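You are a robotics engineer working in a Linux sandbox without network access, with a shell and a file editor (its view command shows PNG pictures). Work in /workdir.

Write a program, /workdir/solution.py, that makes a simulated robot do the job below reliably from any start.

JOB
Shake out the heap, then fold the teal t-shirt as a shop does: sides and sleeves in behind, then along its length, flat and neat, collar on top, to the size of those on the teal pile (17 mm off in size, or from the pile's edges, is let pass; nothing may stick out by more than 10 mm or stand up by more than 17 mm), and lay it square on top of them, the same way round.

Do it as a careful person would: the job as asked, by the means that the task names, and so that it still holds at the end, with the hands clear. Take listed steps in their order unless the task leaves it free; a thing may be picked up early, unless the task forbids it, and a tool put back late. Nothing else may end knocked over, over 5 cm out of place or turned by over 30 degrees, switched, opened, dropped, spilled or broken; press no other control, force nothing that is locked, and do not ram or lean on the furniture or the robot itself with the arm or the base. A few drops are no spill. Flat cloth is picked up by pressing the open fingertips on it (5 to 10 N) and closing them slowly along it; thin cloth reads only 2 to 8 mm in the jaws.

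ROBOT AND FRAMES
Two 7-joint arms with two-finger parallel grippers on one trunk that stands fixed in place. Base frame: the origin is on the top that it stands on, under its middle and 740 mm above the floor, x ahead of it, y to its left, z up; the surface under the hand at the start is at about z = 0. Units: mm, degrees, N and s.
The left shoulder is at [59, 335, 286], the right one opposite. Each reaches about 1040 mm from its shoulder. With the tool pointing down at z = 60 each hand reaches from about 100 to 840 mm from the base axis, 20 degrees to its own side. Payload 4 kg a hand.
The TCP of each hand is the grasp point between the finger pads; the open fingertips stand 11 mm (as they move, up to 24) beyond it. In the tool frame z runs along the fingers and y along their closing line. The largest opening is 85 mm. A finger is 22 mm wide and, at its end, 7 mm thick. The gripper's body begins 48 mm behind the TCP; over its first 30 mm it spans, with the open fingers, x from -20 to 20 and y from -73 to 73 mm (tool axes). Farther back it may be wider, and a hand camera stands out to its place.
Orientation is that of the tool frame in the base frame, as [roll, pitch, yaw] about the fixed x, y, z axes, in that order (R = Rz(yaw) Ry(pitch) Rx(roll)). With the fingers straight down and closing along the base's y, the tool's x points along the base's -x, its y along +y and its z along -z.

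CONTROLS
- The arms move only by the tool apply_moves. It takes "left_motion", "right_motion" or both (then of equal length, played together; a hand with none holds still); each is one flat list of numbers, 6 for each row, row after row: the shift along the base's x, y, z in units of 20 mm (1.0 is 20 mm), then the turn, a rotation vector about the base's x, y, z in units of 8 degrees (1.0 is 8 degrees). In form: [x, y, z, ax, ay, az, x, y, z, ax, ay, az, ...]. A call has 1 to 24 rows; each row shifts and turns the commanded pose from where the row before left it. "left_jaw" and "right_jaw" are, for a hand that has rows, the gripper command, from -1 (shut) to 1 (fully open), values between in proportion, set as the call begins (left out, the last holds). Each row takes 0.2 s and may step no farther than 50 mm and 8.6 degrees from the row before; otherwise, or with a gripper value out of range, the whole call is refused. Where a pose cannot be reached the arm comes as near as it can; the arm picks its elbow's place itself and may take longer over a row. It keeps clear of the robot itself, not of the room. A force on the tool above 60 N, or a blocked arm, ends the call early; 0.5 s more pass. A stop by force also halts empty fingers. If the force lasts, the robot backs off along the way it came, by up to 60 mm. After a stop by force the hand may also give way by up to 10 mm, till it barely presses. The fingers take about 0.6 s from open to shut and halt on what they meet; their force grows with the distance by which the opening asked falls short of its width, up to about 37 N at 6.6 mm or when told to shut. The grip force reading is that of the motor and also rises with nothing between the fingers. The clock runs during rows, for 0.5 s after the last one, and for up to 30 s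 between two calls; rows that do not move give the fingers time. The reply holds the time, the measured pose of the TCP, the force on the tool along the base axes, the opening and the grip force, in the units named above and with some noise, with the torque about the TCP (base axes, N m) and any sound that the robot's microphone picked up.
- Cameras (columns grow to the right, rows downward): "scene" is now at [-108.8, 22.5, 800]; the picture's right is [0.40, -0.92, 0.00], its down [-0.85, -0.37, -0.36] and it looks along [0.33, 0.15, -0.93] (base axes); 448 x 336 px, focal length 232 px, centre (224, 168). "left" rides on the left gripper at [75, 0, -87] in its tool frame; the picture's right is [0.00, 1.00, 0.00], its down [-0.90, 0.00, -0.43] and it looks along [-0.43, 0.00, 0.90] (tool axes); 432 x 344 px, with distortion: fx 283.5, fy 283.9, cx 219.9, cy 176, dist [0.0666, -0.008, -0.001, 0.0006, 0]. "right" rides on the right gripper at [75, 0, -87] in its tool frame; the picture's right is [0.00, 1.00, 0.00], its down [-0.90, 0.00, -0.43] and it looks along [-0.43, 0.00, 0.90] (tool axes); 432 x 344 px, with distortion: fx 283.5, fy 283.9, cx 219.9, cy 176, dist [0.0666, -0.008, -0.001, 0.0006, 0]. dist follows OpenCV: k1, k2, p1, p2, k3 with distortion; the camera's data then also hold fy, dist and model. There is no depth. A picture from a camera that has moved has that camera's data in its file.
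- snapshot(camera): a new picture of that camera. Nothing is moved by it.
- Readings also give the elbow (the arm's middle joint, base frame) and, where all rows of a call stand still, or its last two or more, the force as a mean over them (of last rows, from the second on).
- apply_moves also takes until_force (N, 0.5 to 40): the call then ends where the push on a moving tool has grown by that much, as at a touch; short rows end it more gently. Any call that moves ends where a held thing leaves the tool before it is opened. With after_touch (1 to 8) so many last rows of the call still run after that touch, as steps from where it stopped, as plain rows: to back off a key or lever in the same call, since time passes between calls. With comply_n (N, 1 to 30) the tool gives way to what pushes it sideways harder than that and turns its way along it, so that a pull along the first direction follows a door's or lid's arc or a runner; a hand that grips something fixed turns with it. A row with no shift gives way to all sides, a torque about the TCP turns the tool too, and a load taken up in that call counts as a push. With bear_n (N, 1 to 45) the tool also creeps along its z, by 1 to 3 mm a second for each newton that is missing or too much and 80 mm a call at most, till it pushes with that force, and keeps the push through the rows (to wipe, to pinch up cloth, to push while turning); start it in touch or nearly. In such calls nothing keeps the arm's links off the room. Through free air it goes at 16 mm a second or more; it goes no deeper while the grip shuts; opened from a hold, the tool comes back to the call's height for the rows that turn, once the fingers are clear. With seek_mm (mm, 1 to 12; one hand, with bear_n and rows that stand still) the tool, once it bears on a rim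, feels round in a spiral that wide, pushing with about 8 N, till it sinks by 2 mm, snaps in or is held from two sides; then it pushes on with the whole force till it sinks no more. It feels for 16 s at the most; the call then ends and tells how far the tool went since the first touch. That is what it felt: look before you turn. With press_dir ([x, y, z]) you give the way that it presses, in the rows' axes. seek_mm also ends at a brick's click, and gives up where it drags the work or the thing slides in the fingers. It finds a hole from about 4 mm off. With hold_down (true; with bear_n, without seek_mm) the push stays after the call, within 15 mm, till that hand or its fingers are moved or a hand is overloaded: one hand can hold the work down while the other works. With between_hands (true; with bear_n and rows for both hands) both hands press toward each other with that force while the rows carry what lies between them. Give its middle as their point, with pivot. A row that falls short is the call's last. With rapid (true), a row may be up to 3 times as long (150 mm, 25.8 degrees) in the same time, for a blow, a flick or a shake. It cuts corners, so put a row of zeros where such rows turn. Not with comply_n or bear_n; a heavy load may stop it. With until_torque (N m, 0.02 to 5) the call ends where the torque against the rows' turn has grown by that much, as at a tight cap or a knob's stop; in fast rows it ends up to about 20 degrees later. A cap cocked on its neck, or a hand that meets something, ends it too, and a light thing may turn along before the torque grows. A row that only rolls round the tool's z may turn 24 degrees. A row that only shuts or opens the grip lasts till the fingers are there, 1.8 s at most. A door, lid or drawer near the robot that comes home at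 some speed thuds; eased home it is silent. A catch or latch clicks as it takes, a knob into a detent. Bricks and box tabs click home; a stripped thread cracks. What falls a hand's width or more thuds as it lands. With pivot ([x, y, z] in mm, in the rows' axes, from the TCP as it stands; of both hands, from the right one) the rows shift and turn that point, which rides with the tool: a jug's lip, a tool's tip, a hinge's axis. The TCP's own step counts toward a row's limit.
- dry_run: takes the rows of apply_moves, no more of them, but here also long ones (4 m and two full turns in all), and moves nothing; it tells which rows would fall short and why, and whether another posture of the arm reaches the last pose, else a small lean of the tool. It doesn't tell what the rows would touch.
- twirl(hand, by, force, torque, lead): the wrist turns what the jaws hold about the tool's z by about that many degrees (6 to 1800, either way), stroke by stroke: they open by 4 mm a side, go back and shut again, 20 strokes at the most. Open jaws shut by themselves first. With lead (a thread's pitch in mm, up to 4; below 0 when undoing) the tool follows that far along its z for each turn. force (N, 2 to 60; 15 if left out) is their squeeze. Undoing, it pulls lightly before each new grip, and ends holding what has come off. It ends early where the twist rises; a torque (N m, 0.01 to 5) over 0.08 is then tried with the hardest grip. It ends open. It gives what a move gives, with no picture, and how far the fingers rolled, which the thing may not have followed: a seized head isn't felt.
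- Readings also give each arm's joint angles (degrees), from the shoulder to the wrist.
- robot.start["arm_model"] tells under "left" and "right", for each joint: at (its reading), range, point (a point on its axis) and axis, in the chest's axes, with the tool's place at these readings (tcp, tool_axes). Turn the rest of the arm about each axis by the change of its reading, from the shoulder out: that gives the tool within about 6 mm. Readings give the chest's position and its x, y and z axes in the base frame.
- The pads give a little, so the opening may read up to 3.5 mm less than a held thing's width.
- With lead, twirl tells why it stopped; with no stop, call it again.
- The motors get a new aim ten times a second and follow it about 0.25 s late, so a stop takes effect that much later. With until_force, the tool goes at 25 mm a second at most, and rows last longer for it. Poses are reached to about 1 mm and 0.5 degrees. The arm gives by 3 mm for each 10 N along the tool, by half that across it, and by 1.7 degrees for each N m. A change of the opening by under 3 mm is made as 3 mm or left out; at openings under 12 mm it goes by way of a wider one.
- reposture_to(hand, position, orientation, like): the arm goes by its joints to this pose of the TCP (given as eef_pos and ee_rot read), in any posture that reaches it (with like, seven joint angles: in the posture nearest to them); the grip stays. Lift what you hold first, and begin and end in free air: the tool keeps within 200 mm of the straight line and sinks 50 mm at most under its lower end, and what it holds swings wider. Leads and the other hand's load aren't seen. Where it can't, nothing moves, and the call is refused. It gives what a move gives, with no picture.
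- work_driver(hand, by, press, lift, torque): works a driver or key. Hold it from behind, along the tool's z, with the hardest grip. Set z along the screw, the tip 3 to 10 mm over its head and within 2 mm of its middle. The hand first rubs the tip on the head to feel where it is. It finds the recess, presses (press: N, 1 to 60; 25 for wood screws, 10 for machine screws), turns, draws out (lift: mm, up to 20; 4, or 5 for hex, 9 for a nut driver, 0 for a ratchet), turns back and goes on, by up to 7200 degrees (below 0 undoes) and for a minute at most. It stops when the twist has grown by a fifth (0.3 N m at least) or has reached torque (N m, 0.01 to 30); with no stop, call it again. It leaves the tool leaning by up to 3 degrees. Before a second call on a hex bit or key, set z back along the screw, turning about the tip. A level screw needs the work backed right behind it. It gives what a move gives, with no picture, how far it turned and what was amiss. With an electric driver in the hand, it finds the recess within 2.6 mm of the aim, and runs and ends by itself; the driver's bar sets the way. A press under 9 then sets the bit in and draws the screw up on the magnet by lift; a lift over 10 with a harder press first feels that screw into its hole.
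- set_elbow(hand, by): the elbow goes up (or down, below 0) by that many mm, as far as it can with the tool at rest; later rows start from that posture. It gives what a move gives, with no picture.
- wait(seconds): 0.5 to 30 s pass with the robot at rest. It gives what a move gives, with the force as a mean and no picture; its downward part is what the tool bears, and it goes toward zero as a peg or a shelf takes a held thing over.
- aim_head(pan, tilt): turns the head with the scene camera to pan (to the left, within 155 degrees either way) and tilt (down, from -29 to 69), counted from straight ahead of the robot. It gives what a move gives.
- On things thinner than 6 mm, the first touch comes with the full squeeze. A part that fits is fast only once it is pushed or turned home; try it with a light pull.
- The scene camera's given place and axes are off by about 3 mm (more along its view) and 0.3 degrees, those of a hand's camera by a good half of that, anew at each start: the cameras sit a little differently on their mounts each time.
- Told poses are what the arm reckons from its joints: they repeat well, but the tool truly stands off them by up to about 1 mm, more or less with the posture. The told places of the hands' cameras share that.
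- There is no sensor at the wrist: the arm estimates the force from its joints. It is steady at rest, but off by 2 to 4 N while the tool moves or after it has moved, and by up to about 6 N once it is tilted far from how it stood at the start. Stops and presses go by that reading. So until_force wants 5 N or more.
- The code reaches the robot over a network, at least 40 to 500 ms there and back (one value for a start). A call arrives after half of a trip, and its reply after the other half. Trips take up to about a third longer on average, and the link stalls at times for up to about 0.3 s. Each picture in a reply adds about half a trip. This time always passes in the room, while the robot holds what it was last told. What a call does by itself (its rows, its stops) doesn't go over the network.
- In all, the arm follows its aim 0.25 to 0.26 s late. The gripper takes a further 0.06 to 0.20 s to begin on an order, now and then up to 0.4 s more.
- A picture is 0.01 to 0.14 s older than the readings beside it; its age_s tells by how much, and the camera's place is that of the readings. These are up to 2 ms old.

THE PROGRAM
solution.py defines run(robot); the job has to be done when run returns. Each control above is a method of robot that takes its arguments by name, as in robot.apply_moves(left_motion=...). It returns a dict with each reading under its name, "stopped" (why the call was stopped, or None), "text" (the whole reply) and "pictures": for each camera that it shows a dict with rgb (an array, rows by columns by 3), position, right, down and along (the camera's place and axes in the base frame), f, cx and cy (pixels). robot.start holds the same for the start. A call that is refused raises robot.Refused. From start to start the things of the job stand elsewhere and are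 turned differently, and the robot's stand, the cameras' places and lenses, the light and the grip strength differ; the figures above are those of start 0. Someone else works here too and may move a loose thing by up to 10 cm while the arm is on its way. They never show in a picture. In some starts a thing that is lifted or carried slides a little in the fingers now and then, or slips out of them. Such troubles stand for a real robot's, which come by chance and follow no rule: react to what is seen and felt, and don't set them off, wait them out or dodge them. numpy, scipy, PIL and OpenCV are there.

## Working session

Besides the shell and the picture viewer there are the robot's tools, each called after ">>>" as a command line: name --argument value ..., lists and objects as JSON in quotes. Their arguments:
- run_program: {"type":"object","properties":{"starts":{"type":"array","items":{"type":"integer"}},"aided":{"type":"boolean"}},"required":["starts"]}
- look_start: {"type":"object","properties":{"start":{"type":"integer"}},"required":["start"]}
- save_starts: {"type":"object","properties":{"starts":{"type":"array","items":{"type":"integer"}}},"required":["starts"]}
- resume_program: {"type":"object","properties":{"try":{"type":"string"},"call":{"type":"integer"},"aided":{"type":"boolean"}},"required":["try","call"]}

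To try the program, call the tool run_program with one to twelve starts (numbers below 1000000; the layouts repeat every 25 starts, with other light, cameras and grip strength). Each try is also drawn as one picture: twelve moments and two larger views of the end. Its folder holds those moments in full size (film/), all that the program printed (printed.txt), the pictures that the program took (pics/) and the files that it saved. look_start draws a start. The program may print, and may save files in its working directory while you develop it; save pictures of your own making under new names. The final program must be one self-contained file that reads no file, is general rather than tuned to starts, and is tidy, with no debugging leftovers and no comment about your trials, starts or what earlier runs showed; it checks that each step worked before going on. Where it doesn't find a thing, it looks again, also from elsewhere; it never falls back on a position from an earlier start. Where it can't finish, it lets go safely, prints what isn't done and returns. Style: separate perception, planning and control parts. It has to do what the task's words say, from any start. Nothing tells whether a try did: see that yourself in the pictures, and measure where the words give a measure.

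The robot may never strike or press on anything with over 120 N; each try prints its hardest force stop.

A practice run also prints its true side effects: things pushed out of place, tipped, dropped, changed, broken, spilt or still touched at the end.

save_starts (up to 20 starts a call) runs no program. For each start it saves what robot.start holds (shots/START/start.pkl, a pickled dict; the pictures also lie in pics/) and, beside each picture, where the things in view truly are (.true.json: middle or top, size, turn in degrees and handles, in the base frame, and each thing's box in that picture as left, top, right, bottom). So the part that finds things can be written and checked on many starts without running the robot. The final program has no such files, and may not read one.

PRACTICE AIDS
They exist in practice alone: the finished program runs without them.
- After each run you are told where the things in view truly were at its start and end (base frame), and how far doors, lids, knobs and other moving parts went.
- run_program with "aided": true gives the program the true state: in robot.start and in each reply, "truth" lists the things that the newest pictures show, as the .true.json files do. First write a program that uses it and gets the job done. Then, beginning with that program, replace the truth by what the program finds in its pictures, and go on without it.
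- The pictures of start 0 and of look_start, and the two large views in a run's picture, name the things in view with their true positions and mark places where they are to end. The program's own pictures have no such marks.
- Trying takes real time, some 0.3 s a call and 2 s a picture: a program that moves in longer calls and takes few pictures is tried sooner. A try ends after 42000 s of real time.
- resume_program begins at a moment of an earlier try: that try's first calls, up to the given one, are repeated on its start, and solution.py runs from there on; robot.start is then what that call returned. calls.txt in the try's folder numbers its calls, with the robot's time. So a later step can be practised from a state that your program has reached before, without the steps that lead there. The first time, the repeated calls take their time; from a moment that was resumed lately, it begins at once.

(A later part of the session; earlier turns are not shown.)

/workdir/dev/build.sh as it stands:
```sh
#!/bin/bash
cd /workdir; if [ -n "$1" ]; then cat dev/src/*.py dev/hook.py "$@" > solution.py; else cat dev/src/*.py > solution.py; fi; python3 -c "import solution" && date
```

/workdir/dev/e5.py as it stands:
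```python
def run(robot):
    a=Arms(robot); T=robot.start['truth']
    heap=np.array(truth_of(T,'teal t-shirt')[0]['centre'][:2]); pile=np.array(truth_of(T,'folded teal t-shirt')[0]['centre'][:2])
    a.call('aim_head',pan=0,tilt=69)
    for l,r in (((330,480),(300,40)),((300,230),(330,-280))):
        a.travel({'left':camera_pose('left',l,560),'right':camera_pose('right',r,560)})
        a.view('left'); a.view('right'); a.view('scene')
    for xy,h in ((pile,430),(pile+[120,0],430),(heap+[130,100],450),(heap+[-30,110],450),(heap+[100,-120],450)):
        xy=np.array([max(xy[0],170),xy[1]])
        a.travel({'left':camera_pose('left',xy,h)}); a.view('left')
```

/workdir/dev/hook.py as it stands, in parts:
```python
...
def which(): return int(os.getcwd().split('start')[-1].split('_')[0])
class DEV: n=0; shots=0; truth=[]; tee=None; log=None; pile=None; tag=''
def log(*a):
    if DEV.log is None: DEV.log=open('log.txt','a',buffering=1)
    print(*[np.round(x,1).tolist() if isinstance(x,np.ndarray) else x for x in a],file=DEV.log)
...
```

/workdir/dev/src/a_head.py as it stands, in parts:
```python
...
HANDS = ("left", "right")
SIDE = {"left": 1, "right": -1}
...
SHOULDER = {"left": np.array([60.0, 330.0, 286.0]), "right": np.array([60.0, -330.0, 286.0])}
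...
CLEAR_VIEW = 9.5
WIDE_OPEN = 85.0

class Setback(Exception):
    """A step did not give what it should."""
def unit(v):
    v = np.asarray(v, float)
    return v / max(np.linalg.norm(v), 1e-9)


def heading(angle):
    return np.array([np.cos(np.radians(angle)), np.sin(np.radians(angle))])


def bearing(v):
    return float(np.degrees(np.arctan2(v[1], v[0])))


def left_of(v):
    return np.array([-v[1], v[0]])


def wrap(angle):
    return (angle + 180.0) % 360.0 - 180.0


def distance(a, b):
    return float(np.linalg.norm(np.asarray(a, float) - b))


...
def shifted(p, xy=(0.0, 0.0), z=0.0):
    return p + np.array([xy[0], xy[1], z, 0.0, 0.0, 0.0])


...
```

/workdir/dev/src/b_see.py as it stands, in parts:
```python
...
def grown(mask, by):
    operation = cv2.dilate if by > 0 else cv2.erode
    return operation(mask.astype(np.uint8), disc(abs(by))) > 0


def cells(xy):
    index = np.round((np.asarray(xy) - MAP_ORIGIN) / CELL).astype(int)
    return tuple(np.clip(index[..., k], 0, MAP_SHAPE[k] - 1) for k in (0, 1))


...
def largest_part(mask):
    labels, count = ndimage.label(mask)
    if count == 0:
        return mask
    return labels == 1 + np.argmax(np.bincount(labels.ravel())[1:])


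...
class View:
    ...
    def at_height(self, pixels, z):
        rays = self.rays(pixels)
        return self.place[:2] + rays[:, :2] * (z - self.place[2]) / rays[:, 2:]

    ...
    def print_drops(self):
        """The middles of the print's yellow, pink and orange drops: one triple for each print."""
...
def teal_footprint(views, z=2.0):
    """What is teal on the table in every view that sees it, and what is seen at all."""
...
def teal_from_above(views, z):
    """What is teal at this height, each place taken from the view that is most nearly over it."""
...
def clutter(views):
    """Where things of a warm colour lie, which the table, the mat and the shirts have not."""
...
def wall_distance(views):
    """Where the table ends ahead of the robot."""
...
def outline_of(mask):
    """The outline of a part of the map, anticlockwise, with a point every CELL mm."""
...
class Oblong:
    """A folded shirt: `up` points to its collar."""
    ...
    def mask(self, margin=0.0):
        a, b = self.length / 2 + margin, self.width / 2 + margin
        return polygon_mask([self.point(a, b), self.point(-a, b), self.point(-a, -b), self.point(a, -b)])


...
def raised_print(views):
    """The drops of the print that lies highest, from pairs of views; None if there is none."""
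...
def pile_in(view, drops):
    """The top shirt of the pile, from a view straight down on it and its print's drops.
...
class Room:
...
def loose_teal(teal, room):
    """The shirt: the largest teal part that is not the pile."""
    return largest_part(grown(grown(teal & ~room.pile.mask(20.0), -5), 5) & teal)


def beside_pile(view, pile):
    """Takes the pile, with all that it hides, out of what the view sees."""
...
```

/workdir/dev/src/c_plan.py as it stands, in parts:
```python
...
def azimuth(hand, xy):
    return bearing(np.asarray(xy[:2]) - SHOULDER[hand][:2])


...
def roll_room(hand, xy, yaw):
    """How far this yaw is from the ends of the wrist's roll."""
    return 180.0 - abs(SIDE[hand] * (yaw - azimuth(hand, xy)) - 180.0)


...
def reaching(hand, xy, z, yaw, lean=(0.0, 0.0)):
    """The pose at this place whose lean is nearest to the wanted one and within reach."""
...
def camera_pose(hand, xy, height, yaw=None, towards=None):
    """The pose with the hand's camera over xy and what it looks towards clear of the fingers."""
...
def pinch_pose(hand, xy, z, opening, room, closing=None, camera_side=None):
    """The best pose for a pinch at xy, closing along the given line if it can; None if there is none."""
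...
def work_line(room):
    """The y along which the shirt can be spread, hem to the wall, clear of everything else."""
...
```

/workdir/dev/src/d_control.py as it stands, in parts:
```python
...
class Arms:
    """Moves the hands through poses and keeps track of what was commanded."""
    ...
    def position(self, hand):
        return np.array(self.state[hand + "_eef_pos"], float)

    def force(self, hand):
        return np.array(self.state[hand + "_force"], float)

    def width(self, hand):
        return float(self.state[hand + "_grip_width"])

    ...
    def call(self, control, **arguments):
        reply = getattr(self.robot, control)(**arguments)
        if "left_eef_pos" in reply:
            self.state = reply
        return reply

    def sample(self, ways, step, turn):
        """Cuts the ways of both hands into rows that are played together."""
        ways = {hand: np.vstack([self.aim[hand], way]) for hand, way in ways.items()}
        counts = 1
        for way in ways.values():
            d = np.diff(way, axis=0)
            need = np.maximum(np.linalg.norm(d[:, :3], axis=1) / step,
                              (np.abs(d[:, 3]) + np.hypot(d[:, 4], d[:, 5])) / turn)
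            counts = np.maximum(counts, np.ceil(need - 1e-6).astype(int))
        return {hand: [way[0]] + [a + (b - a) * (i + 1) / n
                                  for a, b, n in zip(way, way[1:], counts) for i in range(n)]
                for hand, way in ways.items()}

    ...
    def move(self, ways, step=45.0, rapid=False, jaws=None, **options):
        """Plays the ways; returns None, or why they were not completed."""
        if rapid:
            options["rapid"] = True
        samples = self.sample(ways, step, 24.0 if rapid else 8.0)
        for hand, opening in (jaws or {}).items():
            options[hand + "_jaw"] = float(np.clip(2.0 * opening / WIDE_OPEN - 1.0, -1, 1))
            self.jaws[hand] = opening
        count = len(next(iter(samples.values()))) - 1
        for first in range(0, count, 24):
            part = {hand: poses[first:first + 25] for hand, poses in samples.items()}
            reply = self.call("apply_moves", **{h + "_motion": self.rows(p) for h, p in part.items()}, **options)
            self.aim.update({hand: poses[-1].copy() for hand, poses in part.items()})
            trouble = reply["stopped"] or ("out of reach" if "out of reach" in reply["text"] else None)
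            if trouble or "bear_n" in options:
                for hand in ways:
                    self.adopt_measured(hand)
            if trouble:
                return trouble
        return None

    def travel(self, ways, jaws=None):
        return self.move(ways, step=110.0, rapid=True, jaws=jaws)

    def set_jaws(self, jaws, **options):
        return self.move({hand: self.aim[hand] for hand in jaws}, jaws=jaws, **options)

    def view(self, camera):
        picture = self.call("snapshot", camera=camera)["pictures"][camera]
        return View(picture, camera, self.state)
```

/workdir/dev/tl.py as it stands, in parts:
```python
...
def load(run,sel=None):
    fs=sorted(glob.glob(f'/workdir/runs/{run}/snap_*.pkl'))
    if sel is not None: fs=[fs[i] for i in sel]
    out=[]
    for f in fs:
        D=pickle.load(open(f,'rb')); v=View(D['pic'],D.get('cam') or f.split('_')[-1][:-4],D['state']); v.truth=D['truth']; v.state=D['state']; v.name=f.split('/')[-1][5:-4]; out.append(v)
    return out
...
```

View /tmp/m.png

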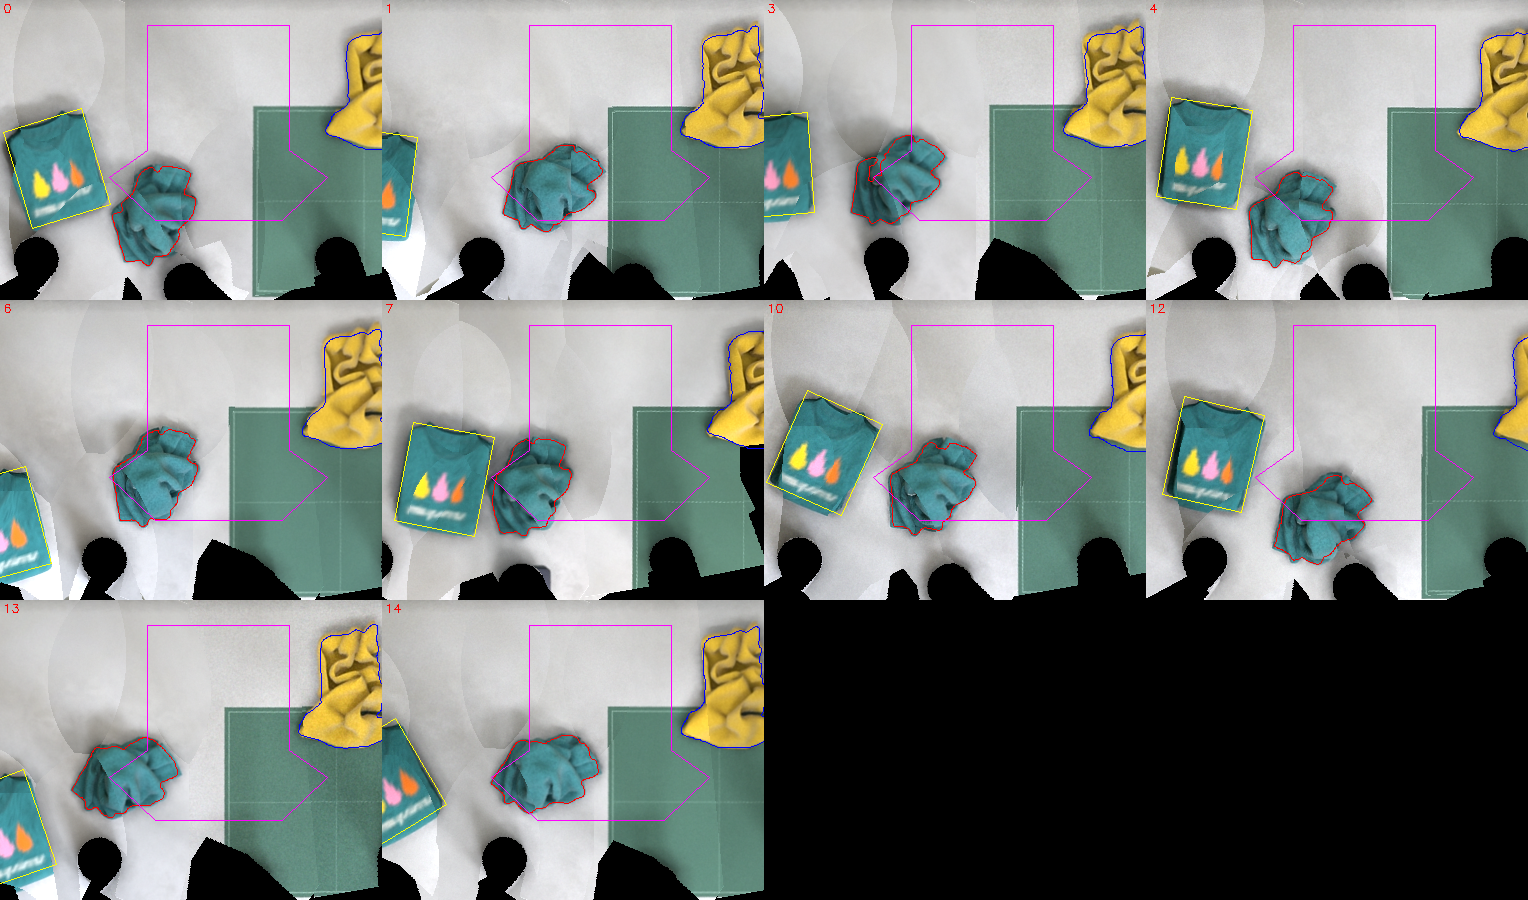

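```bash
cd /workdir; cat >> dev/src/c_plan.py <<'E'


def farthest_grips(shirt, room):
    """Two pinches just inside the outline that lie as far apart as the hands can have them."""
    inner = outline_of(largest_part(grown(shirt, -16)))[::2]
    middle = inner.mean(axis=0)
    fit = {hand: (np.linalg.norm(inner - SHOULDER[hand][:2], axis=1) > 122) & (np.linalg.norm(inner, axis=1) > 108)
           & ~room.pile.mask(32.0)[cells(inner)] for hand in HANDS}
    apart = inner[:, None] - inner[None]
    score = (np.linalg.norm(apart, axis=-1) + 0.02 * apart[..., 1]) * np.outer(fit["left"], fit["right"])
    for _ in range(40):
        chosen = dict(zip(HANDS, np.unravel_index(np.argmax(score), score.shape)))
        if score[chosen["left"], chosen["right"]] < 100:
            break
        poses = {hand: pinch_pose(hand, inner[i], 0.0, PINCH_OPENING, room, TUNE.first_closing(inner[i] - middle), unit(inner[i] - middle))
                 for hand, i in chosen.items()}
        if all(p is not None for p in poses.values()):
            return poses
        if poses["left"] is None:
            score[max(chosen["left"] - 1, 0):chosen["left"] + 2] = 0
        if poses["right"] is None:
            score[:, max(chosen["right"] - 1, 0):chosen["right"] + 2] = 0
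    raise Setback("there is no place where both hands can take the shirt")


def far_corners(shirt):
    """The outline's far left and far right corners."""
    outline = outline_of(shirt)
    return {hand: outline[np.argmax(outline @ [1.0, 0.6 * SIDE[hand]])] for hand in HANDS}
E
sed -i 's/^WIDE_OPEN = 85.0/WIDE_OPEN = 85.0\nPINCH_OPENING = 32.0/' dev/src/a_head.py
cat > dev/src/e_job.py <<'E'

    def go(self, ways, **options):
        """Like move, for ways that have to be completed."""
        trouble = self.move(ways, **options)
        if trouble:
            raise Setback(trouble)

    def look_from(self, poses):
        self.travel(poses, jaws={hand: WIDE_OPEN for hand in poses})
        return [self.view(hand) for hand in poses]

    def press(self, poses, force=9.0):
        """Lowers the fingertips on to the cloth till they push with about this force."""
        self.go({hand: shifted(p, z=9.0) for hand, p in poses.items()})
        for _ in range(3):
            ways = {}
            for hand, p in poses.items():
                felt, height = self.force(hand)[2], self.aim[hand][2] - p[2]
                step = -8.5 if felt < 4.0 and height > 5.0 else (felt - force) * 0.3
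                if abs(step) > 1.0 and height + step > -3.5:
                    ways[hand] = shifted(self.aim[hand], z=step)
            if not ways:
                break
            self.go(ways)

    def pinch(self, poses, opening=PINCH_OPENING, over=140.0):
        """Takes up cloth at these poses, in which the open fingertips would touch what it lies on."""
        self.travel({hand: reaching(hand, p[:2], over + p[2], p[3], p[4:]) for hand, p in poses.items()},
                    jaws={hand: opening for hand in poses})
        self.go({hand: shifted(p, z=40.0) for hand, p in poses.items()})
        self.press(poses)
        self.set_jaws({hand: 0.0 for hand in poses})
        if min(self.width(hand) for hand in poses) < 0.8:
            raise Setback("a pinch came up empty")

    def release(self, hands, opening=40.0, rise=110.0):
        self.set_jaws({hand: opening for hand in hands})
        self.travel({hand: reaching(hand, self.aim[hand][:2], self.aim[hand][2] + rise, self.aim[hand][3], self.aim[hand][4:])
                     for hand in hands})


class Job:
    def __init__(self, robot):
        self.arms = Arms(robot)
        self.room = None
        self.line = 0.0

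    def survey(self):
        arms, views = self.arms, []
        for left, right in (((330, 520), (330, 20)), ((300, 250), (330, -300))):
            views += arms.look_from({"left": camera_pose("left", left, 560), "right": camera_pose("right", right, 560)})
        pile = self.find_pile(views)
        self.room = Room(wall_distance(views) or 640.0, clutter(views), pile)
        self.line = work_line(self.room)
        return views

    def find_pile(self, views):
        prints = [(distance(view.place[:2], xy), xy) for view in views for drops in view.print_drops()
                  for xy in view.at_height(drops[1:2], 50.0)]
        if not prints:
            raise Setback("the pile is not to be seen")
        return self.measure_pile(min(prints, key=lambda found: found[0])[1])

    def measure_pile(self, near):
        views = []
        for aside in ((0, 0), (130, 0), (60, 120), (60, -120)):
            views += self.arms.look_from({"left": camera_pose("left", near + aside, 440, towards=near)})
            drops = raised_print(views)
            if drops is not None:
                return pile_in(views[0], drops)
        raise Setback("the pile cannot be measured")

    def find_heap(self, views):
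        room = self.room
        teal, _ = teal_footprint([beside_pile(view, room.pile) for view in views])
        middle = MAP_XY[loose_teal(teal, room)].mean(axis=0)
        views = []
        for left, right in (((-70, 90), (90, -70)), ((110, 100), (-50, -110))):
            views += self.arms.look_from({hand: camera_pose(hand, middle + aside, 440, SIDE[hand] * 90.0, middle)
                                          for hand, aside in (("left", left), ("right", right))})
        teal, _ = teal_footprint([beside_pile(view, room.pile) for view in views])
        return loose_teal(teal, room)

    def look_at_work(self, x=350.0, z=4.0):
        views = self.arms.look_from({hand: camera_pose(hand, (x, self.line + SIDE[hand] * 110), 500, SIDE[hand] * 90.0)
                                     for hand in HANDS})
        teal, _ = teal_from_above([beside_pile(view, self.room.pile) for view in views], z)
        return loose_teal(teal, self.room), views

    def hold(self, points, half, yaws):
        """Ways for both hands, level with each other and either side of the work line, through these (x, z)."""
        return {hand: [reaching(hand, (x, self.line + SIDE[hand] * half), z, yaws[hand]) for x, z in points] for hand in HANDS}

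    def hang(self, x, z, widest):
        """Lifts what the hands hold and draws it taut between them."""
        arms = self.arms
        across = arms.aim["left"][:2] - arms.aim["right"][:2]
        yaws = {}
        for hand in HANDS:
            yaw = arms.aim[hand][3] + wrap(90.0 - bearing(across))
            out = azimuth(hand, (x, self.line + SIDE[hand] * 170))
            yaws[hand] = out + SIDE[hand] * np.clip(SIDE[hand] * (yaw - out), 70.0, 300.0)
        half = np.linalg.norm(across) / 2 - 3.0
        up = {hand: reaching(hand, p[:2], p[2] + 90.0, p[3], p[4:]) for hand, p in arms.aim.items()}
        top = self.hold([(x, z)], half, yaws)
        middle = {hand: (up[hand] + top[hand][0]) / 2 for hand in HANDS}
        arms.go({hand: [up[hand], reaching(hand, middle[hand][:2], middle[hand][2], middle[hand][3])] + top[hand] for hand in HANDS})
        if widest > 2 * half + 12:
            trouble = arms.move(self.hold([(x, z)], widest / 2, yaws), step=20.0, until_force=6.0)
            if trouble and "left the tool" in trouble:
                raise Setback(trouble)
            half = distance(arms.position("left"), arms.position("right")) / 2 - 7.0
        return half, yaws

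    def shake(self, x, z, half, yaws):
        top = self.hold([(x, z + 50.0)], half, yaws)
        self.arms.go({hand: [shifted(top[hand][0], z=dz) for dz in (0, -110, -110, 0, 0, -110, -110, 0, 0, -60)]
                      for hand in HANDS}, step=140.0, rapid=True)
E
python3 - <<'E'
p='/workdir/dev/src/d_control.py'; s=open(p).read()
s=s.replace('''        count = len(next(iter(samples.values()))) - 1
''','''        count = len(next(iter(samples.values()))) - 1
''')
s=s.replace("    counts = 1\n","    counts = 1\n")
open(p,'w').write(s.rstrip('\n')+'\n')
E
cat >> dev/hook.py <<'E'
class TUNE:
    first_closing=staticmethod(lambda out: None)
def true_pile():
    T=[t for t in DEV.truth if t['name']=='folded teal t-shirt' and t['centre'][2]>45]
    return T[0] if T else None
E
cat > dev/e6.py <<'E'
import traceback
def run(robot):
    try: main(robot)
    except Exception: log(traceback.format_exc()); print('failed',traceback.format_exc()[-150:])
def main(robot):
    st=which(); k=[0,1,2,3,4,5,6,7,10,12,13,14].index(st)
    job=Job(robot); arms=job.arms
    TUNE.first_closing=staticmethod([lambda o:None,lambda o:unit(o),lambda o:left_of(unit(o))][k%3])
    arms.call('aim_head',pan=0,tilt=69)
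    views=job.survey(); room=job.room; p=room.pile
    log('pile',p.middle,bearing(p.up),p.width,p.length,p.top,'wall',room.wall,'line',job.line)
    DEV.tag='_heap'
    shirt=job.find_heap(views)
    grips=farthest_grips(shirt,room); log('grips',grips['left'],grips['right'])
    arms.pinch(grips)
    half,yaws=job.hang(380,440,470); log('half',half,yaws)
    job.shake(380,440,half,yaws)
    arms.go(job.hold([(540,400),(530,330),(400,220),(270,100)],half-15,yaws),step=40)
    arms.release(HANDS)
    DEV.tag='_lay1'
    shirt,views=job.look_at_work()
    c=far_corners(shirt); log('hem',c['left'],c['right'],distance(c['left'],c['right']))
    across=unit(c['left']-c['right']); out=-left_of(across)
    style=k%4; grips={}
    for h in HANDS:
        side=SIDE[h]*across
        a,b,closing,w=[(22,16,out,30),(16,22,side,30),(10,16,out,40),(20,20,unit(out+side),32)][style]
        grips[h]=pinch_pose(h,c[h]-a*out-b*side,0.0,w,room,closing,side)
    log('style',style,grips['left'],grips['right'])
    arms.pinch(grips,w,over=80)
    half,yaws=job.hang(330,540,330); log('half',half,yaws)
    job.shake(330,540,half,yaws)
    DEV.tag='_hang'; arms.view('scene')
    xe=room.wall-90
    way=[[(120,520),(130,440),(250,330),(400,180),(xe-30,50),(xe,29)],
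         [(150,520),(160,400),(230,260),(400,110),(xe-30,40),(xe,29)]][(k//4)%2]
    arms.go(job.hold(way,half,yaws),step=[35,35,49][k//4])
    arms.release(HANDS)
    DEV.tag='_lay2'
    job.look_at_work()
    print('done')
E
dev/build.sh dev/e6.py; cat > /tmp/t.py <<'E'
exec(open('/workdir/dev/tl.py').read())
class TUNE: first_closing=staticmethod(lambda o:None)
for s in (0,1,3,4,6,7,10,12,13,14):
    V=load(f'007_start{s}')
    T=[t for v in V for t in v.truth if t['name']=='folded teal t-shirt' and t['centre'][2]>45][0]
    up=heading(T['yaw']+90); pile=Oblong(np.array(T['centre'][:2]),up,180,220,54)
    room=Room(wall_distance(V[:6]),clutter(V[:6]),pile)
    teal,_=teal_footprint([beside_pile(v,pile) for v in V if v.camera!='scene'])
    m=loose_teal(teal,room); t=time.time()
    g=farthest_grips(m,room); print(s,g['left'],g['right'],round(time.time()-t,1), [round(roll_room(h,g[h],g[h][3])) for h in HANDS])
for y in (-175,0,120):
  for h in HANDS:
    print(y,h,[reaching(h,(x,y+SIDE[h]*140),z,SIDE[h]*270)[3:].round().tolist() for x,z in [(330,590),(120,520),(130,440),(250,330),(400,180),(558,29)]])
    print('   cam',camera_pose(h,(350,y+SIDE[h]*110),500,SIDE[h]*90.0))
E
python3 /tmp/t.py
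```

```text
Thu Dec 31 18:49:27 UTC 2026
0 [ 70.9 123.8  25.3 -30.  -15.6   9. ] [ 242.9   13.1   23.  -220.    -0.     0. ] 0.1 [57, 78]
1 [171.9 265.4  25.5 170.  -27.6   4.9] [ 259.9   88.5   23.  -240.    -0.     0. ] 0.1 [160, 56]
3 [175.3 389.   25.5 210.  -24.2 -14. ] [ 287.9  224.9   23.  -230.    -0.     0. ] 0.1 [177, 62]
4 [214.2  92.4  23.  130.   -0.    0. ] [ 72.3 231.   24.3 -20.   -7.5   2.7] 0.1 [173, 109]
6 [319.6 155.8  23.  140.   -0.    0. ] [162.4 280.5  23.  -80.    0.   -0. ] 0.1 [174, 160]
7 [135.3  30.5  23.   50.    0.    0. ] [ 302.7  -74.9   23.  -210.    -0.     0. ] 0.1 [126, 104]
10 [144.4 111.6  24.6 -10.   -9.8   1.7] [ 288.6  -33.    23.  -230.    -0.     0. ] 0.1 [59, 78]
12 [ 99.9 158.   25.5 -20.  -22.6   8.2] [ 197.2  -12.4   23.  -230.    -0.     0. ] 0.1 [57, 63]
13 [213.7 368.6  25.4 220.  -16.9 -14.1] [ 257.4  179.2   23.  -230.    -0.     0. ] 0.1 [154, 61]
14 [230.1 338.2  25.4 210.  -17.3 -10. ] [ 258.5  142.8   23.  -230.    -0.     0. ] 0.1 [153, 63]
-175 left [[270.0, 8.0, -18.0], [254.0, 0.0, -6.0], [256.0, 0.0, 0.0], [270.0, 0.0, 0.0], [270.0, 0.0, 0.0], [270.0, 0.0, 0.0]]
   cam [350.  -16.9 395.7  90.   -0.  -16. ]
-175 right [[-270.0, 20.0, 0.0], [-270.0, 0.0, 0.0], [-270.0, 0.0, 0.0], [-270.0, 0.0, 0.0], [-270.0, 0.0, 0.0], [-270.0, 0.0, 0.0]]
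   cam [ 350.  -333.1  395.7  -90.    -0.    16. ]
0 left [[270.0, 14.0, -10.0], [263.0, 4.0, -8.0], [265.0, 0.0, 0.0], [270.0, 0.0, 0.0], [270.0, 0.0, 0.0], [270.0, 0.0, 0.0]]
   cam [350.  158.1 395.7  90.   -0.  -16. ]
0 right [[-270.0, 14.0, 10.0], [-263.0, 4.0, 8.0], [-265.0, 0.0, 0.0], [-270.0, 0.0, 0.0], [-270.0, 0.0, 0.0], [-270.0, 0.0, 0.0]]
   cam [ 350.  -158.1  395.7  -90.    -0.    16. ]
120 left [[270.0, 18.0, -4.0], [270.0, 0.0, 0.0], [270.0, 0.0, 0.0], [270.0, 0.0, 0.0], [270.0, 0.0, 0.0], [270.0, 0.0, 0.0]]
   cam [350.  278.1 395.7  90.   -0.  -16. ]
120 right [[-270.0, 12.0, 14.0], [-256.0, 0.0, 6.0], [-258.0, 0.0, 0.0], [-270.0, 0.0, 0.0], [-270.0, 0.0, 0.0], [-270.0, 0.0, 0.0]]
   cam [350.  -38.1 395.7 -90.   -0.   16. ]
```

```bash
cd /workdir; python3 - <<'E'
p='dev/src/c_plan.py'; s=open(p).read()
s=s.replace('''    score = (np.linalg.norm(apart, axis=-1) + 0.02 * apart[..., 1]) * np.outer(fit["left"], fit["right"])
''','''    score = np.linalg.norm(apart, axis=-1)
    score *= np.outer(fit["left"], fit["right"]) * (apart[..., 1] > 0.2 * score)
''')
open(p,'w').write(s)
E
dev/build.sh dev/e6.py; python3 /tmp/t.py | head -10
```

```text
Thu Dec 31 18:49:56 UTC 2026
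0 [ 70.9 123.8  25.3 -30.  -15.6   9. ] [ 242.9   13.1   23.  -220.    -0.     0. ] 0.1 [57, 78]
1 [171.9 265.4  25.5 170.  -27.6   4.9] [ 259.9   88.5   23.  -240.    -0.     0. ] 0.1 [160, 56]
3 [175.3 389.   25.5 210.  -24.2 -14. ] [ 287.9  224.9   23.  -230.    -0.     0. ] 0.1 [177, 62]
4 [ 75.2 204.3  25.2 -30.  -29.4  17. ] [ 216.9   95.4   23.  -230.    -0.     0. ] 0.1 [53, 60]
6 [174.  279.4  25.1 280.   -6.3  35.5] [ 319.6  155.8   23.  -220.    -0.     0. ] 0.1 [56, 78]
7 [135.3  30.5  23.   50.    0.    0. ] [ 302.7  -74.9   23.  -210.    -0.     0. ] 0.1 [126, 104]
10 [144.4 111.6  24.6 -10.   -9.8   1.7] [ 288.6  -33.    23.  -230.    -0.     0. ] 0.1 [59, 78]
12 [ 99.9 158.   25.5 -20.  -22.6   8.2] [ 197.2  -12.4   23.  -230.    -0.     0. ] 0.1 [57, 63]
13 [213.7 368.6  25.4 220.  -16.9 -14.1] [ 257.4  179.2   23.  -230.    -0.     0. ] 0.1 [154, 61]
14 [230.1 338.2  25.4 210.  -17.3 -10. ] [ 258.5  142.8   23.  -230.    -0.     0. ] 0.1 [153, 63]
```

>>> run_program --starts '[0,1,2,3,4,5,6,7,10,12,13,14]' --aided true

```text
start 0: the program ran to its end; ended at 82 s after 43 calls; force stops 0; side effects: kids tee is still touched; picture: runs/008_start0/film.png
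truly, at the start (base frame, mm): teal t-shirt middle [160.0, 76.0, 32.0], its own corners (two of the hem, then the upper outer ends) [[89.0, 40.0, 1.0], [152.0, 76.0, 1.0], [245.0, 5.0, 1.0], [79.0, 124.0, 1.0]], the middle of its top edge [246.0, 88.0, 5.0], 21% lying open; folded teal t-shirt middle [261.0, 286.0, 52.0], turned -73.0 degrees; folded teal t-shirt middle [273.0, 288.0, 31.0], turned -72.0 degrees; folded teal t-shirt middle [265.0, 293.0, 10.0], turned -75.0 degrees; yellow duster middle [440.0, -420.0, 20.0], its own corners [[502.0, -412.0, 1.0], [578.0, -475.0, 17.0], [341.0, -525.0, 2.0], [389.0, -329.0, 1.0]], 27% lying open
truly, at the end (base frame, mm): teal t-shirt middle [150.0, -73.0, 307.0], its own corners (two of the hem, then the upper outer ends) [[170.0, 83.0, 495.0], [170.0, -224.0, 483.0], [187.0, -241.0, 183.0], [149.0, 105.0, 196.0]], the middle of its top edge [159.0, -76.0, 117.0], 13% lying open
failed ~~~~^^^^^^^^^^^^^^^^^^^^^^^^^^^^^^^^^^^^^^^^^^^^^^^
  File "solution.py", line 669, in go
    raise Setback(trouble)
<run_path>.Setback: out of reach

start 1: the program ran to its end; ended at 93 s after 48 calls; force stops 0; side effects: none; picture: runs/008_start1/film.png
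truly, at the start (base frame, mm): teal t-shirt middle [221.0, 181.0, 32.0], its own corners (two of the hem, then the upper outer ends) [[142.0, 186.0, 1.0], [215.0, 185.0, 1.0], [258.0, 77.0, 1.0], [176.0, 264.0, 1.0]], the middle of its top edge [302.0, 148.0, 5.0], 21% lying open; folded teal t-shirt middle [231.0, 576.0, 52.0], turned -97.0 degrees; folded teal t-shirt middle [240.0, 569.0, 31.0], turned -95.0 degrees; folded teal t-shirt middle [235.0, 573.0, 10.0], turned -98.0 degrees; yellow duster middle [440.0, -220.0, 20.0], its own corners [[502.0, -212.0, 1.0], [578.0, -275.0, 17.0], [341.0, -324.0, 2.0], [389.0, -129.0, 1.0]], 27% lying open
truly, at the end (base frame, mm): teal t-shirt middle [354.0, 74.0, 5.0], its own corners (two of the hem, then the upper outer ends) [[579.0, 222.0, 2.0], [556.0, -63.0, 1.0], [265.0, -78.0, 4.0], [263.0, 246.0, 1.0]], the middle of its top edge [158.0, 71.0, 2.0], 91% lying open; yellow duster middle [441.0, -220.0, 20.0], its own corners [[502.0, -212.0, 1.0], [578.0, -275.0, 17.0], [341.0, -324.0, 2.0], [399.0, -136.0, 1.0]], 27% lying open
done

start 2: the program ran to its end; ended at 24 s after 19 calls; force stops 0; side effects: none; picture: runs/008_start2/film.png
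truly, at the start (base frame, mm): teal t-shirt middle [233.0, 33.0, 32.0], its own corners (two of the hem, then the upper outer ends) [[155.0, 20.0, 1.0], [226.0, 36.0, 1.0], [293.0, -59.0, 1.0], [170.0, 104.0, 1.0]], the middle of its top edge [319.0, 20.0, 5.0], 21% lying open; folded teal t-shirt middle [278.0, 344.0, 52.0], turned -95.0 degrees; folded teal t-shirt middle [289.0, 338.0, 31.0], turned -94.0 degrees; folded teal t-shirt middle [283.0, 342.0, 10.0], turned -97.0 degrees
truly, at the end (base frame, mm): teal t-shirt middle [233.0, 33.0, 32.0], its own corners (two of the hem, then the upper outer ends) [[155.0, 20.0, 1.0], [226.0, 36.0, 1.0], [293.0, -59.0, 1.0], [170.0, 104.0, 1.0]], the middle of its top edge [319.0, 20.0, 5.0], 21% lying open; folded teal t-shirt middle [278.0, 344.0, 52.0], turned -95.0 degrees; folded teal t-shirt middle [289.0, 338.0, 31.0], turned -94.0 degrees; folded teal t-shirt middle [283.0, 342.0, 10.0], turned -97.0 degrees; yellow duster middle [440.0, -420.0, 20.0], its own corners [[502.0, -412.0, 1.0], [578.0, -475.0, 17.0], [341.0, -525.0, 2.0], [389.0, -329.0, 1.0]], 27% lying open
failed ^^^^^^^^^^^^^^^^^^^^^^^^^^^^^^^^^^^^^^^^^^^^^^^^^^^
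  File "solution.py", line 669, in go
    raise Setback(trouble)
<run_path>.Setback: out of reach

start 3: the program ran to its end; ended at 94 s after 43 calls; force stops 0; side effects: kids tee is still touched; picture: runs/008_start3/film.png
truly, at the start (base frame, mm): teal t-shirt middle [235.0, 314.0, 32.0], its own corners (two of the hem, then the upper outer ends) [[156.0, 309.0, 1.0], [228.0, 318.0, 1.0], [285.0, 216.0, 1.0], [179.0, 391.0, 1.0]], the middle of its top edge [319.0, 292.0, 5.0], 20% lying open; folded teal t-shirt middle [267.0, 587.0, 52.0], turned -86.0 degrees; folded teal t-shirt middle [280.0, 590.0, 31.0], turned -84.0 degrees; folded teal t-shirt middle [273.0, 593.0, 10.0], turned -87.0 degrees; yellow duster middle [440.0, -170.0, 20.0], its own corners [[502.0, -162.0, 1.0], [578.0, -225.0, 17.0], [341.0, -275.0, 2.0], [389.0, -79.0, 1.0]], 27% lying open
truly, at the end (base frame, mm): teal t-shirt middle [140.0, 116.0, 301.0], its own corners (two of the hem, then the upper outer ends) [[178.0, 258.0, 495.0], [154.0, -27.0, 485.0], [124.0, -36.0, 168.0], [161.0, 286.0, 168.0]], the middle of its top edge [136.0, 102.0, 118.0], 18% lying open
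failed ~~~~^^^^^^^^^^^^^^^^^^^^^^^^^^^^^^^^^^^^^^^^^^^^^^^
  File "solution.py", line 669, in go
    raise Setback(trouble)
<run_path>.Setback: out of reach

start 4: the program ran to its end; ended at 19 s after 19 calls; force stops 0; side effects: none; picture: runs/008_start4/film.png
truly, at the start (base frame, mm): teal t-shirt middle [151.0, 168.0, 32.0], its own corners (two of the hem, then the upper outer ends) [[74.0, 147.0, 1.0], [144.0, 170.0, 1.0], [219.0, 81.0, 1.0], [82.0, 232.0, 1.0]], the middle of its top edge [238.0, 162.0, 5.0], 21% lying open; folded teal t-shirt middle [293.0, 353.0, 52.0], turned -99.0 degrees; folded teal t-shirt middle [303.0, 344.0, 31.0], turned -98.0 degrees; folded teal t-shirt middle [297.0, 349.0, 10.0], turned -101.0 degrees
truly, at the end (base frame, mm): teal t-shirt middle [151.0, 168.0, 32.0], its own corners (two of the hem, then the upper outer ends) [[74.0, 147.0, 1.0], [144.0, 170.0, 1.0], [219.0, 81.0, 1.0], [82.0, 232.0, 1.0]], the middle of its top edge [238.0, 162.0, 5.0], 21% lying open; folded teal t-shirt middle [293.0, 353.0, 52.0], turned -99.0 degrees; folded teal t-shirt middle [303.0, 344.0, 31.0], turned -98.0 degrees; folded teal t-shirt middle [297.0, 349.0, 10.0], turned -101.0 degrees
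failed ^^^^^^^^^^^^^^^^^^^^^^^^^^^^^^^^^^^^^^^^^^^^^^^^^^^
  File "solution.py", line 669, in go
    raise Setback(trouble)
<run_path>.Setback: out of reach

start 5: the program ran to its end; ended at 29 s after 19 calls; force stops 0; side effects: none; picture: runs/008_start5/film.png
truly, at the start (base frame, mm): teal t-shirt middle [219.0, 62.0, 32.0], its own corners (two of the hem, then the upper outer ends) [[140.0, 71.0, 1.0], [213.0, 66.0, 1.0], [250.0, -44.0, 1.0], [178.0, 147.0, 1.0]], the middle of its top edge [297.0, 24.0, 5.0], 21% lying open; folded teal t-shirt middle [255.0, 320.0, 52.0], turned -85.0 degrees; folded teal t-shirt middle [268.0, 323.0, 31.0], turned -84.0 degrees; yellow duster middle [440.0, -420.0, 20.0], its own corners [[502.0, -412.0, 1.0], [578.0, -475.0, 17.0], [341.0, -525.0, 2.0], [389.0, -329.0, 1.0]], 27% lying open; folded teal t-shirt middle [261.0, 326.0, 10.0], turned -87.0 degrees
truly, at the end (base frame, mm): teal t-shirt middle [219.0, 62.0, 32.0], its own corners (two of the hem, then the upper outer ends) [[140.0, 71.0, 1.0], [213.0, 66.0, 1.0], [250.0, -44.0, 1.0], [178.0, 147.0, 1.0]], the middle of its top edge [297.0, 24.0, 5.0], 21% lying open; folded teal t-shirt middle [255.0, 320.0, 52.0], turned -85.0 degrees; folded teal t-shirt middle [268.0, 323.0, 31.0], turned -84.0 degrees; folded teal t-shirt middle [261.0, 326.0, 10.0], turned -87.0 degrees; yellow duster middle [440.0, -420.0, 20.0], its own corners [[502.0, -412.0, 1.0], [578.0, -475.0, 17.0], [341.0, -525.0, 2.0], [389.0, -329.0, 1.0]], 27% lying open
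failed ^^^^^^^^^^^^^^^^^^^^^^^^^^^^^^^^^^^^^^^^^^^^^^^^^^^
  File "solution.py", line 669, in go
    raise Setback(trouble)
<run_path>.Setback: out of reach

start 6: the program ran to its end; ended at 7 s after 7 calls; force stops 0; side effects: none; picture: runs/008_start6/film.png
truly, at the start (base frame, mm): teal t-shirt middle [243.0, 221.0, 32.0], its own corners (two of the hem, then the upper outer ends) [[169.0, 193.0, 1.0], [236.0, 222.0, 1.0], [319.0, 141.0, 1.0], [168.0, 278.0, 1.0]], the middle of its top edge [330.0, 223.0, 5.0], 21% lying open; yellow duster middle [440.0, -220.0, 20.0], its own corners [[502.0, -212.0, 1.0], [578.0, -275.0, 17.0], [341.0, -325.0, 2.0], [389.0, -129.0, 1.0]], 27% lying open; folded teal t-shirt middle [135.0, 564.0, 52.0], turned -75.0 degrees; folded teal t-shirt middle [147.0, 567.0, 31.0], turned -73.0 degrees; folded teal t-shirt middle [140.0, 572.0, 10.0], turned -76.0 degrees
truly, at the end (base frame, mm): teal t-shirt middle [243.0, 221.0, 32.0], its own corners (two of the hem, then the upper outer ends) [[169.0, 193.0, 1.0], [236.0, 222.0, 1.0], [319.0, 141.0, 1.0], [168.0, 278.0, 1.0]], the middle of its top edge [330.0, 223.0, 5.0], 21% lying open
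failed le(views)
  File "solution.py", line 724, in find_pile
    raise Setback("the pile is not to be seen")
<run_path>.Setback: the pile is not to be seen

start 7: the program ran to its end; ended at 75 s after 42 calls; force stops 0; side effects: kids tee is still touched; picture: runs/008_start7/film.png
truly, at the start (base frame, mm): teal t-shirt middle [219.0, -14.0, 32.0], its own corners (two of the hem, then the upper outer ends) [[148.0, -50.0, 1.0], [211.0, -14.0, 1.0], [304.0, -85.0, 1.0], [138.0, 34.0, 1.0]], the middle of its top edge [305.0, -2.0, 5.0], 20% lying open; yellow duster middle [440.0, -520.0, 20.0], its own corners [[502.0, -512.0, 1.0], [578.0, -575.0, 17.0], [341.0, -624.0, 2.0], [389.0, -429.0, 1.0]], 27% lying open; folded teal t-shirt middle [237.0, 169.0, 52.0], turned -101.0 degrees; folded teal t-shirt middle [246.0, 158.0, 31.0], turned -100.0 degrees; folded teal t-shirt middle [241.0, 166.0, 10.0], turned -103.0 degrees
truly, at the end (base frame, mm): teal t-shirt middle [165.0, -199.0, 296.0], its own corners (two of the hem, then the upper outer ends) [[177.0, -48.0, 470.0], [192.0, -331.0, 481.0], [176.0, -360.0, 188.0], [166.0, -35.0, 165.0]], the middle of its top edge [140.0, -205.0, 114.0], 17% lying open
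failed ~~~~^^^^^^^^^^^^^^^^^^^^^^^^^^^^^^^^^^^^^^^^^^^^^^^
  File "solution.py", line 669, in go
    raise Setback(trouble)
<run_path>.Setback: out of reach

start 10: the program ran to its end; ended at 78 s after 42 calls; force stops 0; side effects: kids tee is still touched; picture: runs/008_start10/film.png
truly, at the start (base frame, mm): teal t-shirt middle [221.0, 47.0, 32.0], its own corners (two of the hem, then the upper outer ends) [[144.0, 27.0, 1.0], [214.0, 49.0, 1.0], [288.0, -41.0, 1.0], [153.0, 112.0, 1.0]], the middle of its top edge [308.0, 40.0, 5.0], 21% lying open; folded teal t-shirt middle [294.0, 278.0, 52.0], turned -114.0 degrees; folded teal t-shirt middle [301.0, 274.0, 31.0], turned -113.0 degrees; yellow duster middle [440.0, -420.0, 20.0], its own corners [[502.0, -412.0, 1.0], [578.0, -475.0, 17.0], [341.0, -525.0, 2.0], [389.0, -329.0, 1.0]], 27% lying open; folded teal t-shirt middle [297.0, 283.0, 10.0], turned -116.0 degrees
truly, at the end (base frame, mm): teal t-shirt middle [138.0, -71.0, 297.0], its own corners (two of the hem, then the upper outer ends) [[134.0, 98.0, 489.0], [171.0, -233.0, 484.0], [188.0, -237.0, 161.0], [96.0, 117.0, 168.0]], the middle of its top edge [156.0, -75.0, 106.0], 13% lying open
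failed ~~~~^^^^^^^^^^^^^^^^^^^^^^^^^^^^^^^^^^^^^^^^^^^^^^^
  File "solution.py", line 669, in go
    raise Setback(trouble)
<run_path>.Setback: out of reach

start 12: the program ran to its end; ended at 33 s after 23 calls; force stops 0; side effects: kids tee is still touched; picture: runs/008_start12/film.png
truly, at the start (base frame, mm): teal t-shirt middle [154.0, 80.0, 32.0], its own corners (two of the hem, then the upper outer ends) [[74.0, 81.0, 1.0], [147.0, 84.0, 1.0], [196.0, -22.0, 1.0], [105.0, 161.0, 1.0]], the middle of its top edge [236.0, 51.0, 5.0], 21% lying open; folded teal t-shirt middle [291.0, 313.0, 52.0], turned -103.0 degrees; folded teal t-shirt middle [300.0, 302.0, 31.0], turned -102.0 degrees; folded teal t-shirt middle [295.0, 311.0, 10.0], turned -104.0 degrees; yellow duster middle [440.0, -420.0, 20.0], its own corners [[502.0, -412.0, 1.0], [578.0, -475.0, 17.0], [341.0, -525.0, 2.0], [389.0, -329.0, 1.0]], 27% lying open
truly, at the end (base frame, mm): teal t-shirt middle [154.0, 75.0, 41.0], its own corners (two of the hem, then the upper outer ends) [[74.0, 82.0, 2.0], [156.0, 68.0, 1.0], [209.0, -20.0, 100.0], [107.0, 169.0, 1.0]], the middle of its top edge [238.0, 48.0, 5.0], 21% lying open; folded teal t-shirt middle [301.0, 304.0, 31.0], turned -102.0 degrees; folded teal t-shirt middle [292.0, 332.0, 51.0], turned -99.0 degrees; folded teal t-shirt middle [295.0, 312.0, 10.0], turned -104.0 degrees
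failed     raise Setback(trouble)
<run_path>.Setback: stopped in row 3 (left hand): the held thing left the tool; the commanded pose is now the measured one

start 13: the program ran to its end; ended at 6 s after 7 calls; force stops 0; side effects: none; picture: runs/008_start13/film.png
truly, at the start (base frame, mm): teal t-shirt middle [246.0, 279.0, 32.0], its own corners (two of the hem, then the upper outer ends) [[170.0, 302.0, 1.0], [241.0, 284.0, 1.0], [258.0, 169.0, 1.0], [222.0, 370.0, 1.0]], the middle of its top edge [317.0, 227.0, 5.0], 21% lying open; yellow duster middle [440.0, -220.0, 20.0], its own corners [[502.0, -212.0, 1.0], [578.0, -275.0, 17.0], [341.0, -325.0, 2.0], [389.0, -129.0, 1.0]], 27% lying open; folded teal t-shirt middle [125.0, 548.0, 52.0], turned -71.0 degrees
truly, at the end (base frame, mm): teal t-shirt middle [246.0, 279.0, 32.0], its own corners (two of the hem, then the upper outer ends) [[170.0, 302.0, 1.0], [241.0, 284.0, 1.0], [258.0, 169.0, 1.0], [222.0, 370.0, 1.0]], the middle of its top edge [317.0, 227.0, 5.0], 21% lying open
failed le(views)
  File "solution.py", line 724, in find_pile
    raise Setback("the pile is not to be seen")
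<run_path>.Setback: the pile is not to be seen

start 14: the program ran to its end; ended at 22 s after 19 calls; force stops 0; side effects: none; picture: runs/008_start14/film.png
truly, at the start (base frame, mm): teal t-shirt middle [254.0, 244.0, 32.0], its own corners (two of the hem, then the upper outer ends) [[179.0, 272.0, 1.0], [249.0, 250.0, 1.0], [259.0, 134.0, 1.0], [235.0, 337.0, 1.0]], the middle of its top edge [321.0, 189.0, 5.0], 21% lying open; folded teal t-shirt middle [229.0, 592.0, 52.0], turned -59.0 degrees; folded teal t-shirt middle [238.0, 591.0, 31.0], turned -58.0 degrees; yellow duster middle [440.0, -170.0, 20.0], its own corners [[502.0, -162.0, 1.0], [578.0, -225.0, 17.0], [341.0, -274.0, 2.0], [389.0, -79.0, 1.0]], 27% lying open; folded teal t-shirt middle [231.0, 592.0, 10.0], turned -61.0 degrees
truly, at the end (base frame, mm): teal t-shirt middle [254.0, 244.0, 32.0], its own corners (two of the hem, then the upper outer ends) [[179.0, 272.0, 1.0], [249.0, 250.0, 1.0], [259.0, 134.0, 1.0], [235.0, 337.0, 1.0]], the middle of its top edge [321.0, 189.0, 5.0], 21% lying open; folded teal t-shirt middle [229.0, 592.0, 52.0], turned -59.0 degrees; folded teal t-shirt middle [238.0, 591.0, 31.0], turned -58.0 degrees; folded teal t-shirt middle [231.0, 592.0, 10.0], turned -61.0 degrees; yellow duster middle [440.0, -170.0, 20.0], its own corners [[502.0, -162.0, 1.0], [578.0, -225.0, 17.0], [341.0, -274.0, 2.0], [389.0, -79.0, 1.0]], 27% lying open
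failed ^^^^^^^^^^^^^^^^^^^^^^^^^^^^^^^^^^^^^^^^^^^^^^^^^^^
  File "solution.py", line 669, in go
    raise Setback(trouble)
<run_path>.Setback: out of reach
```

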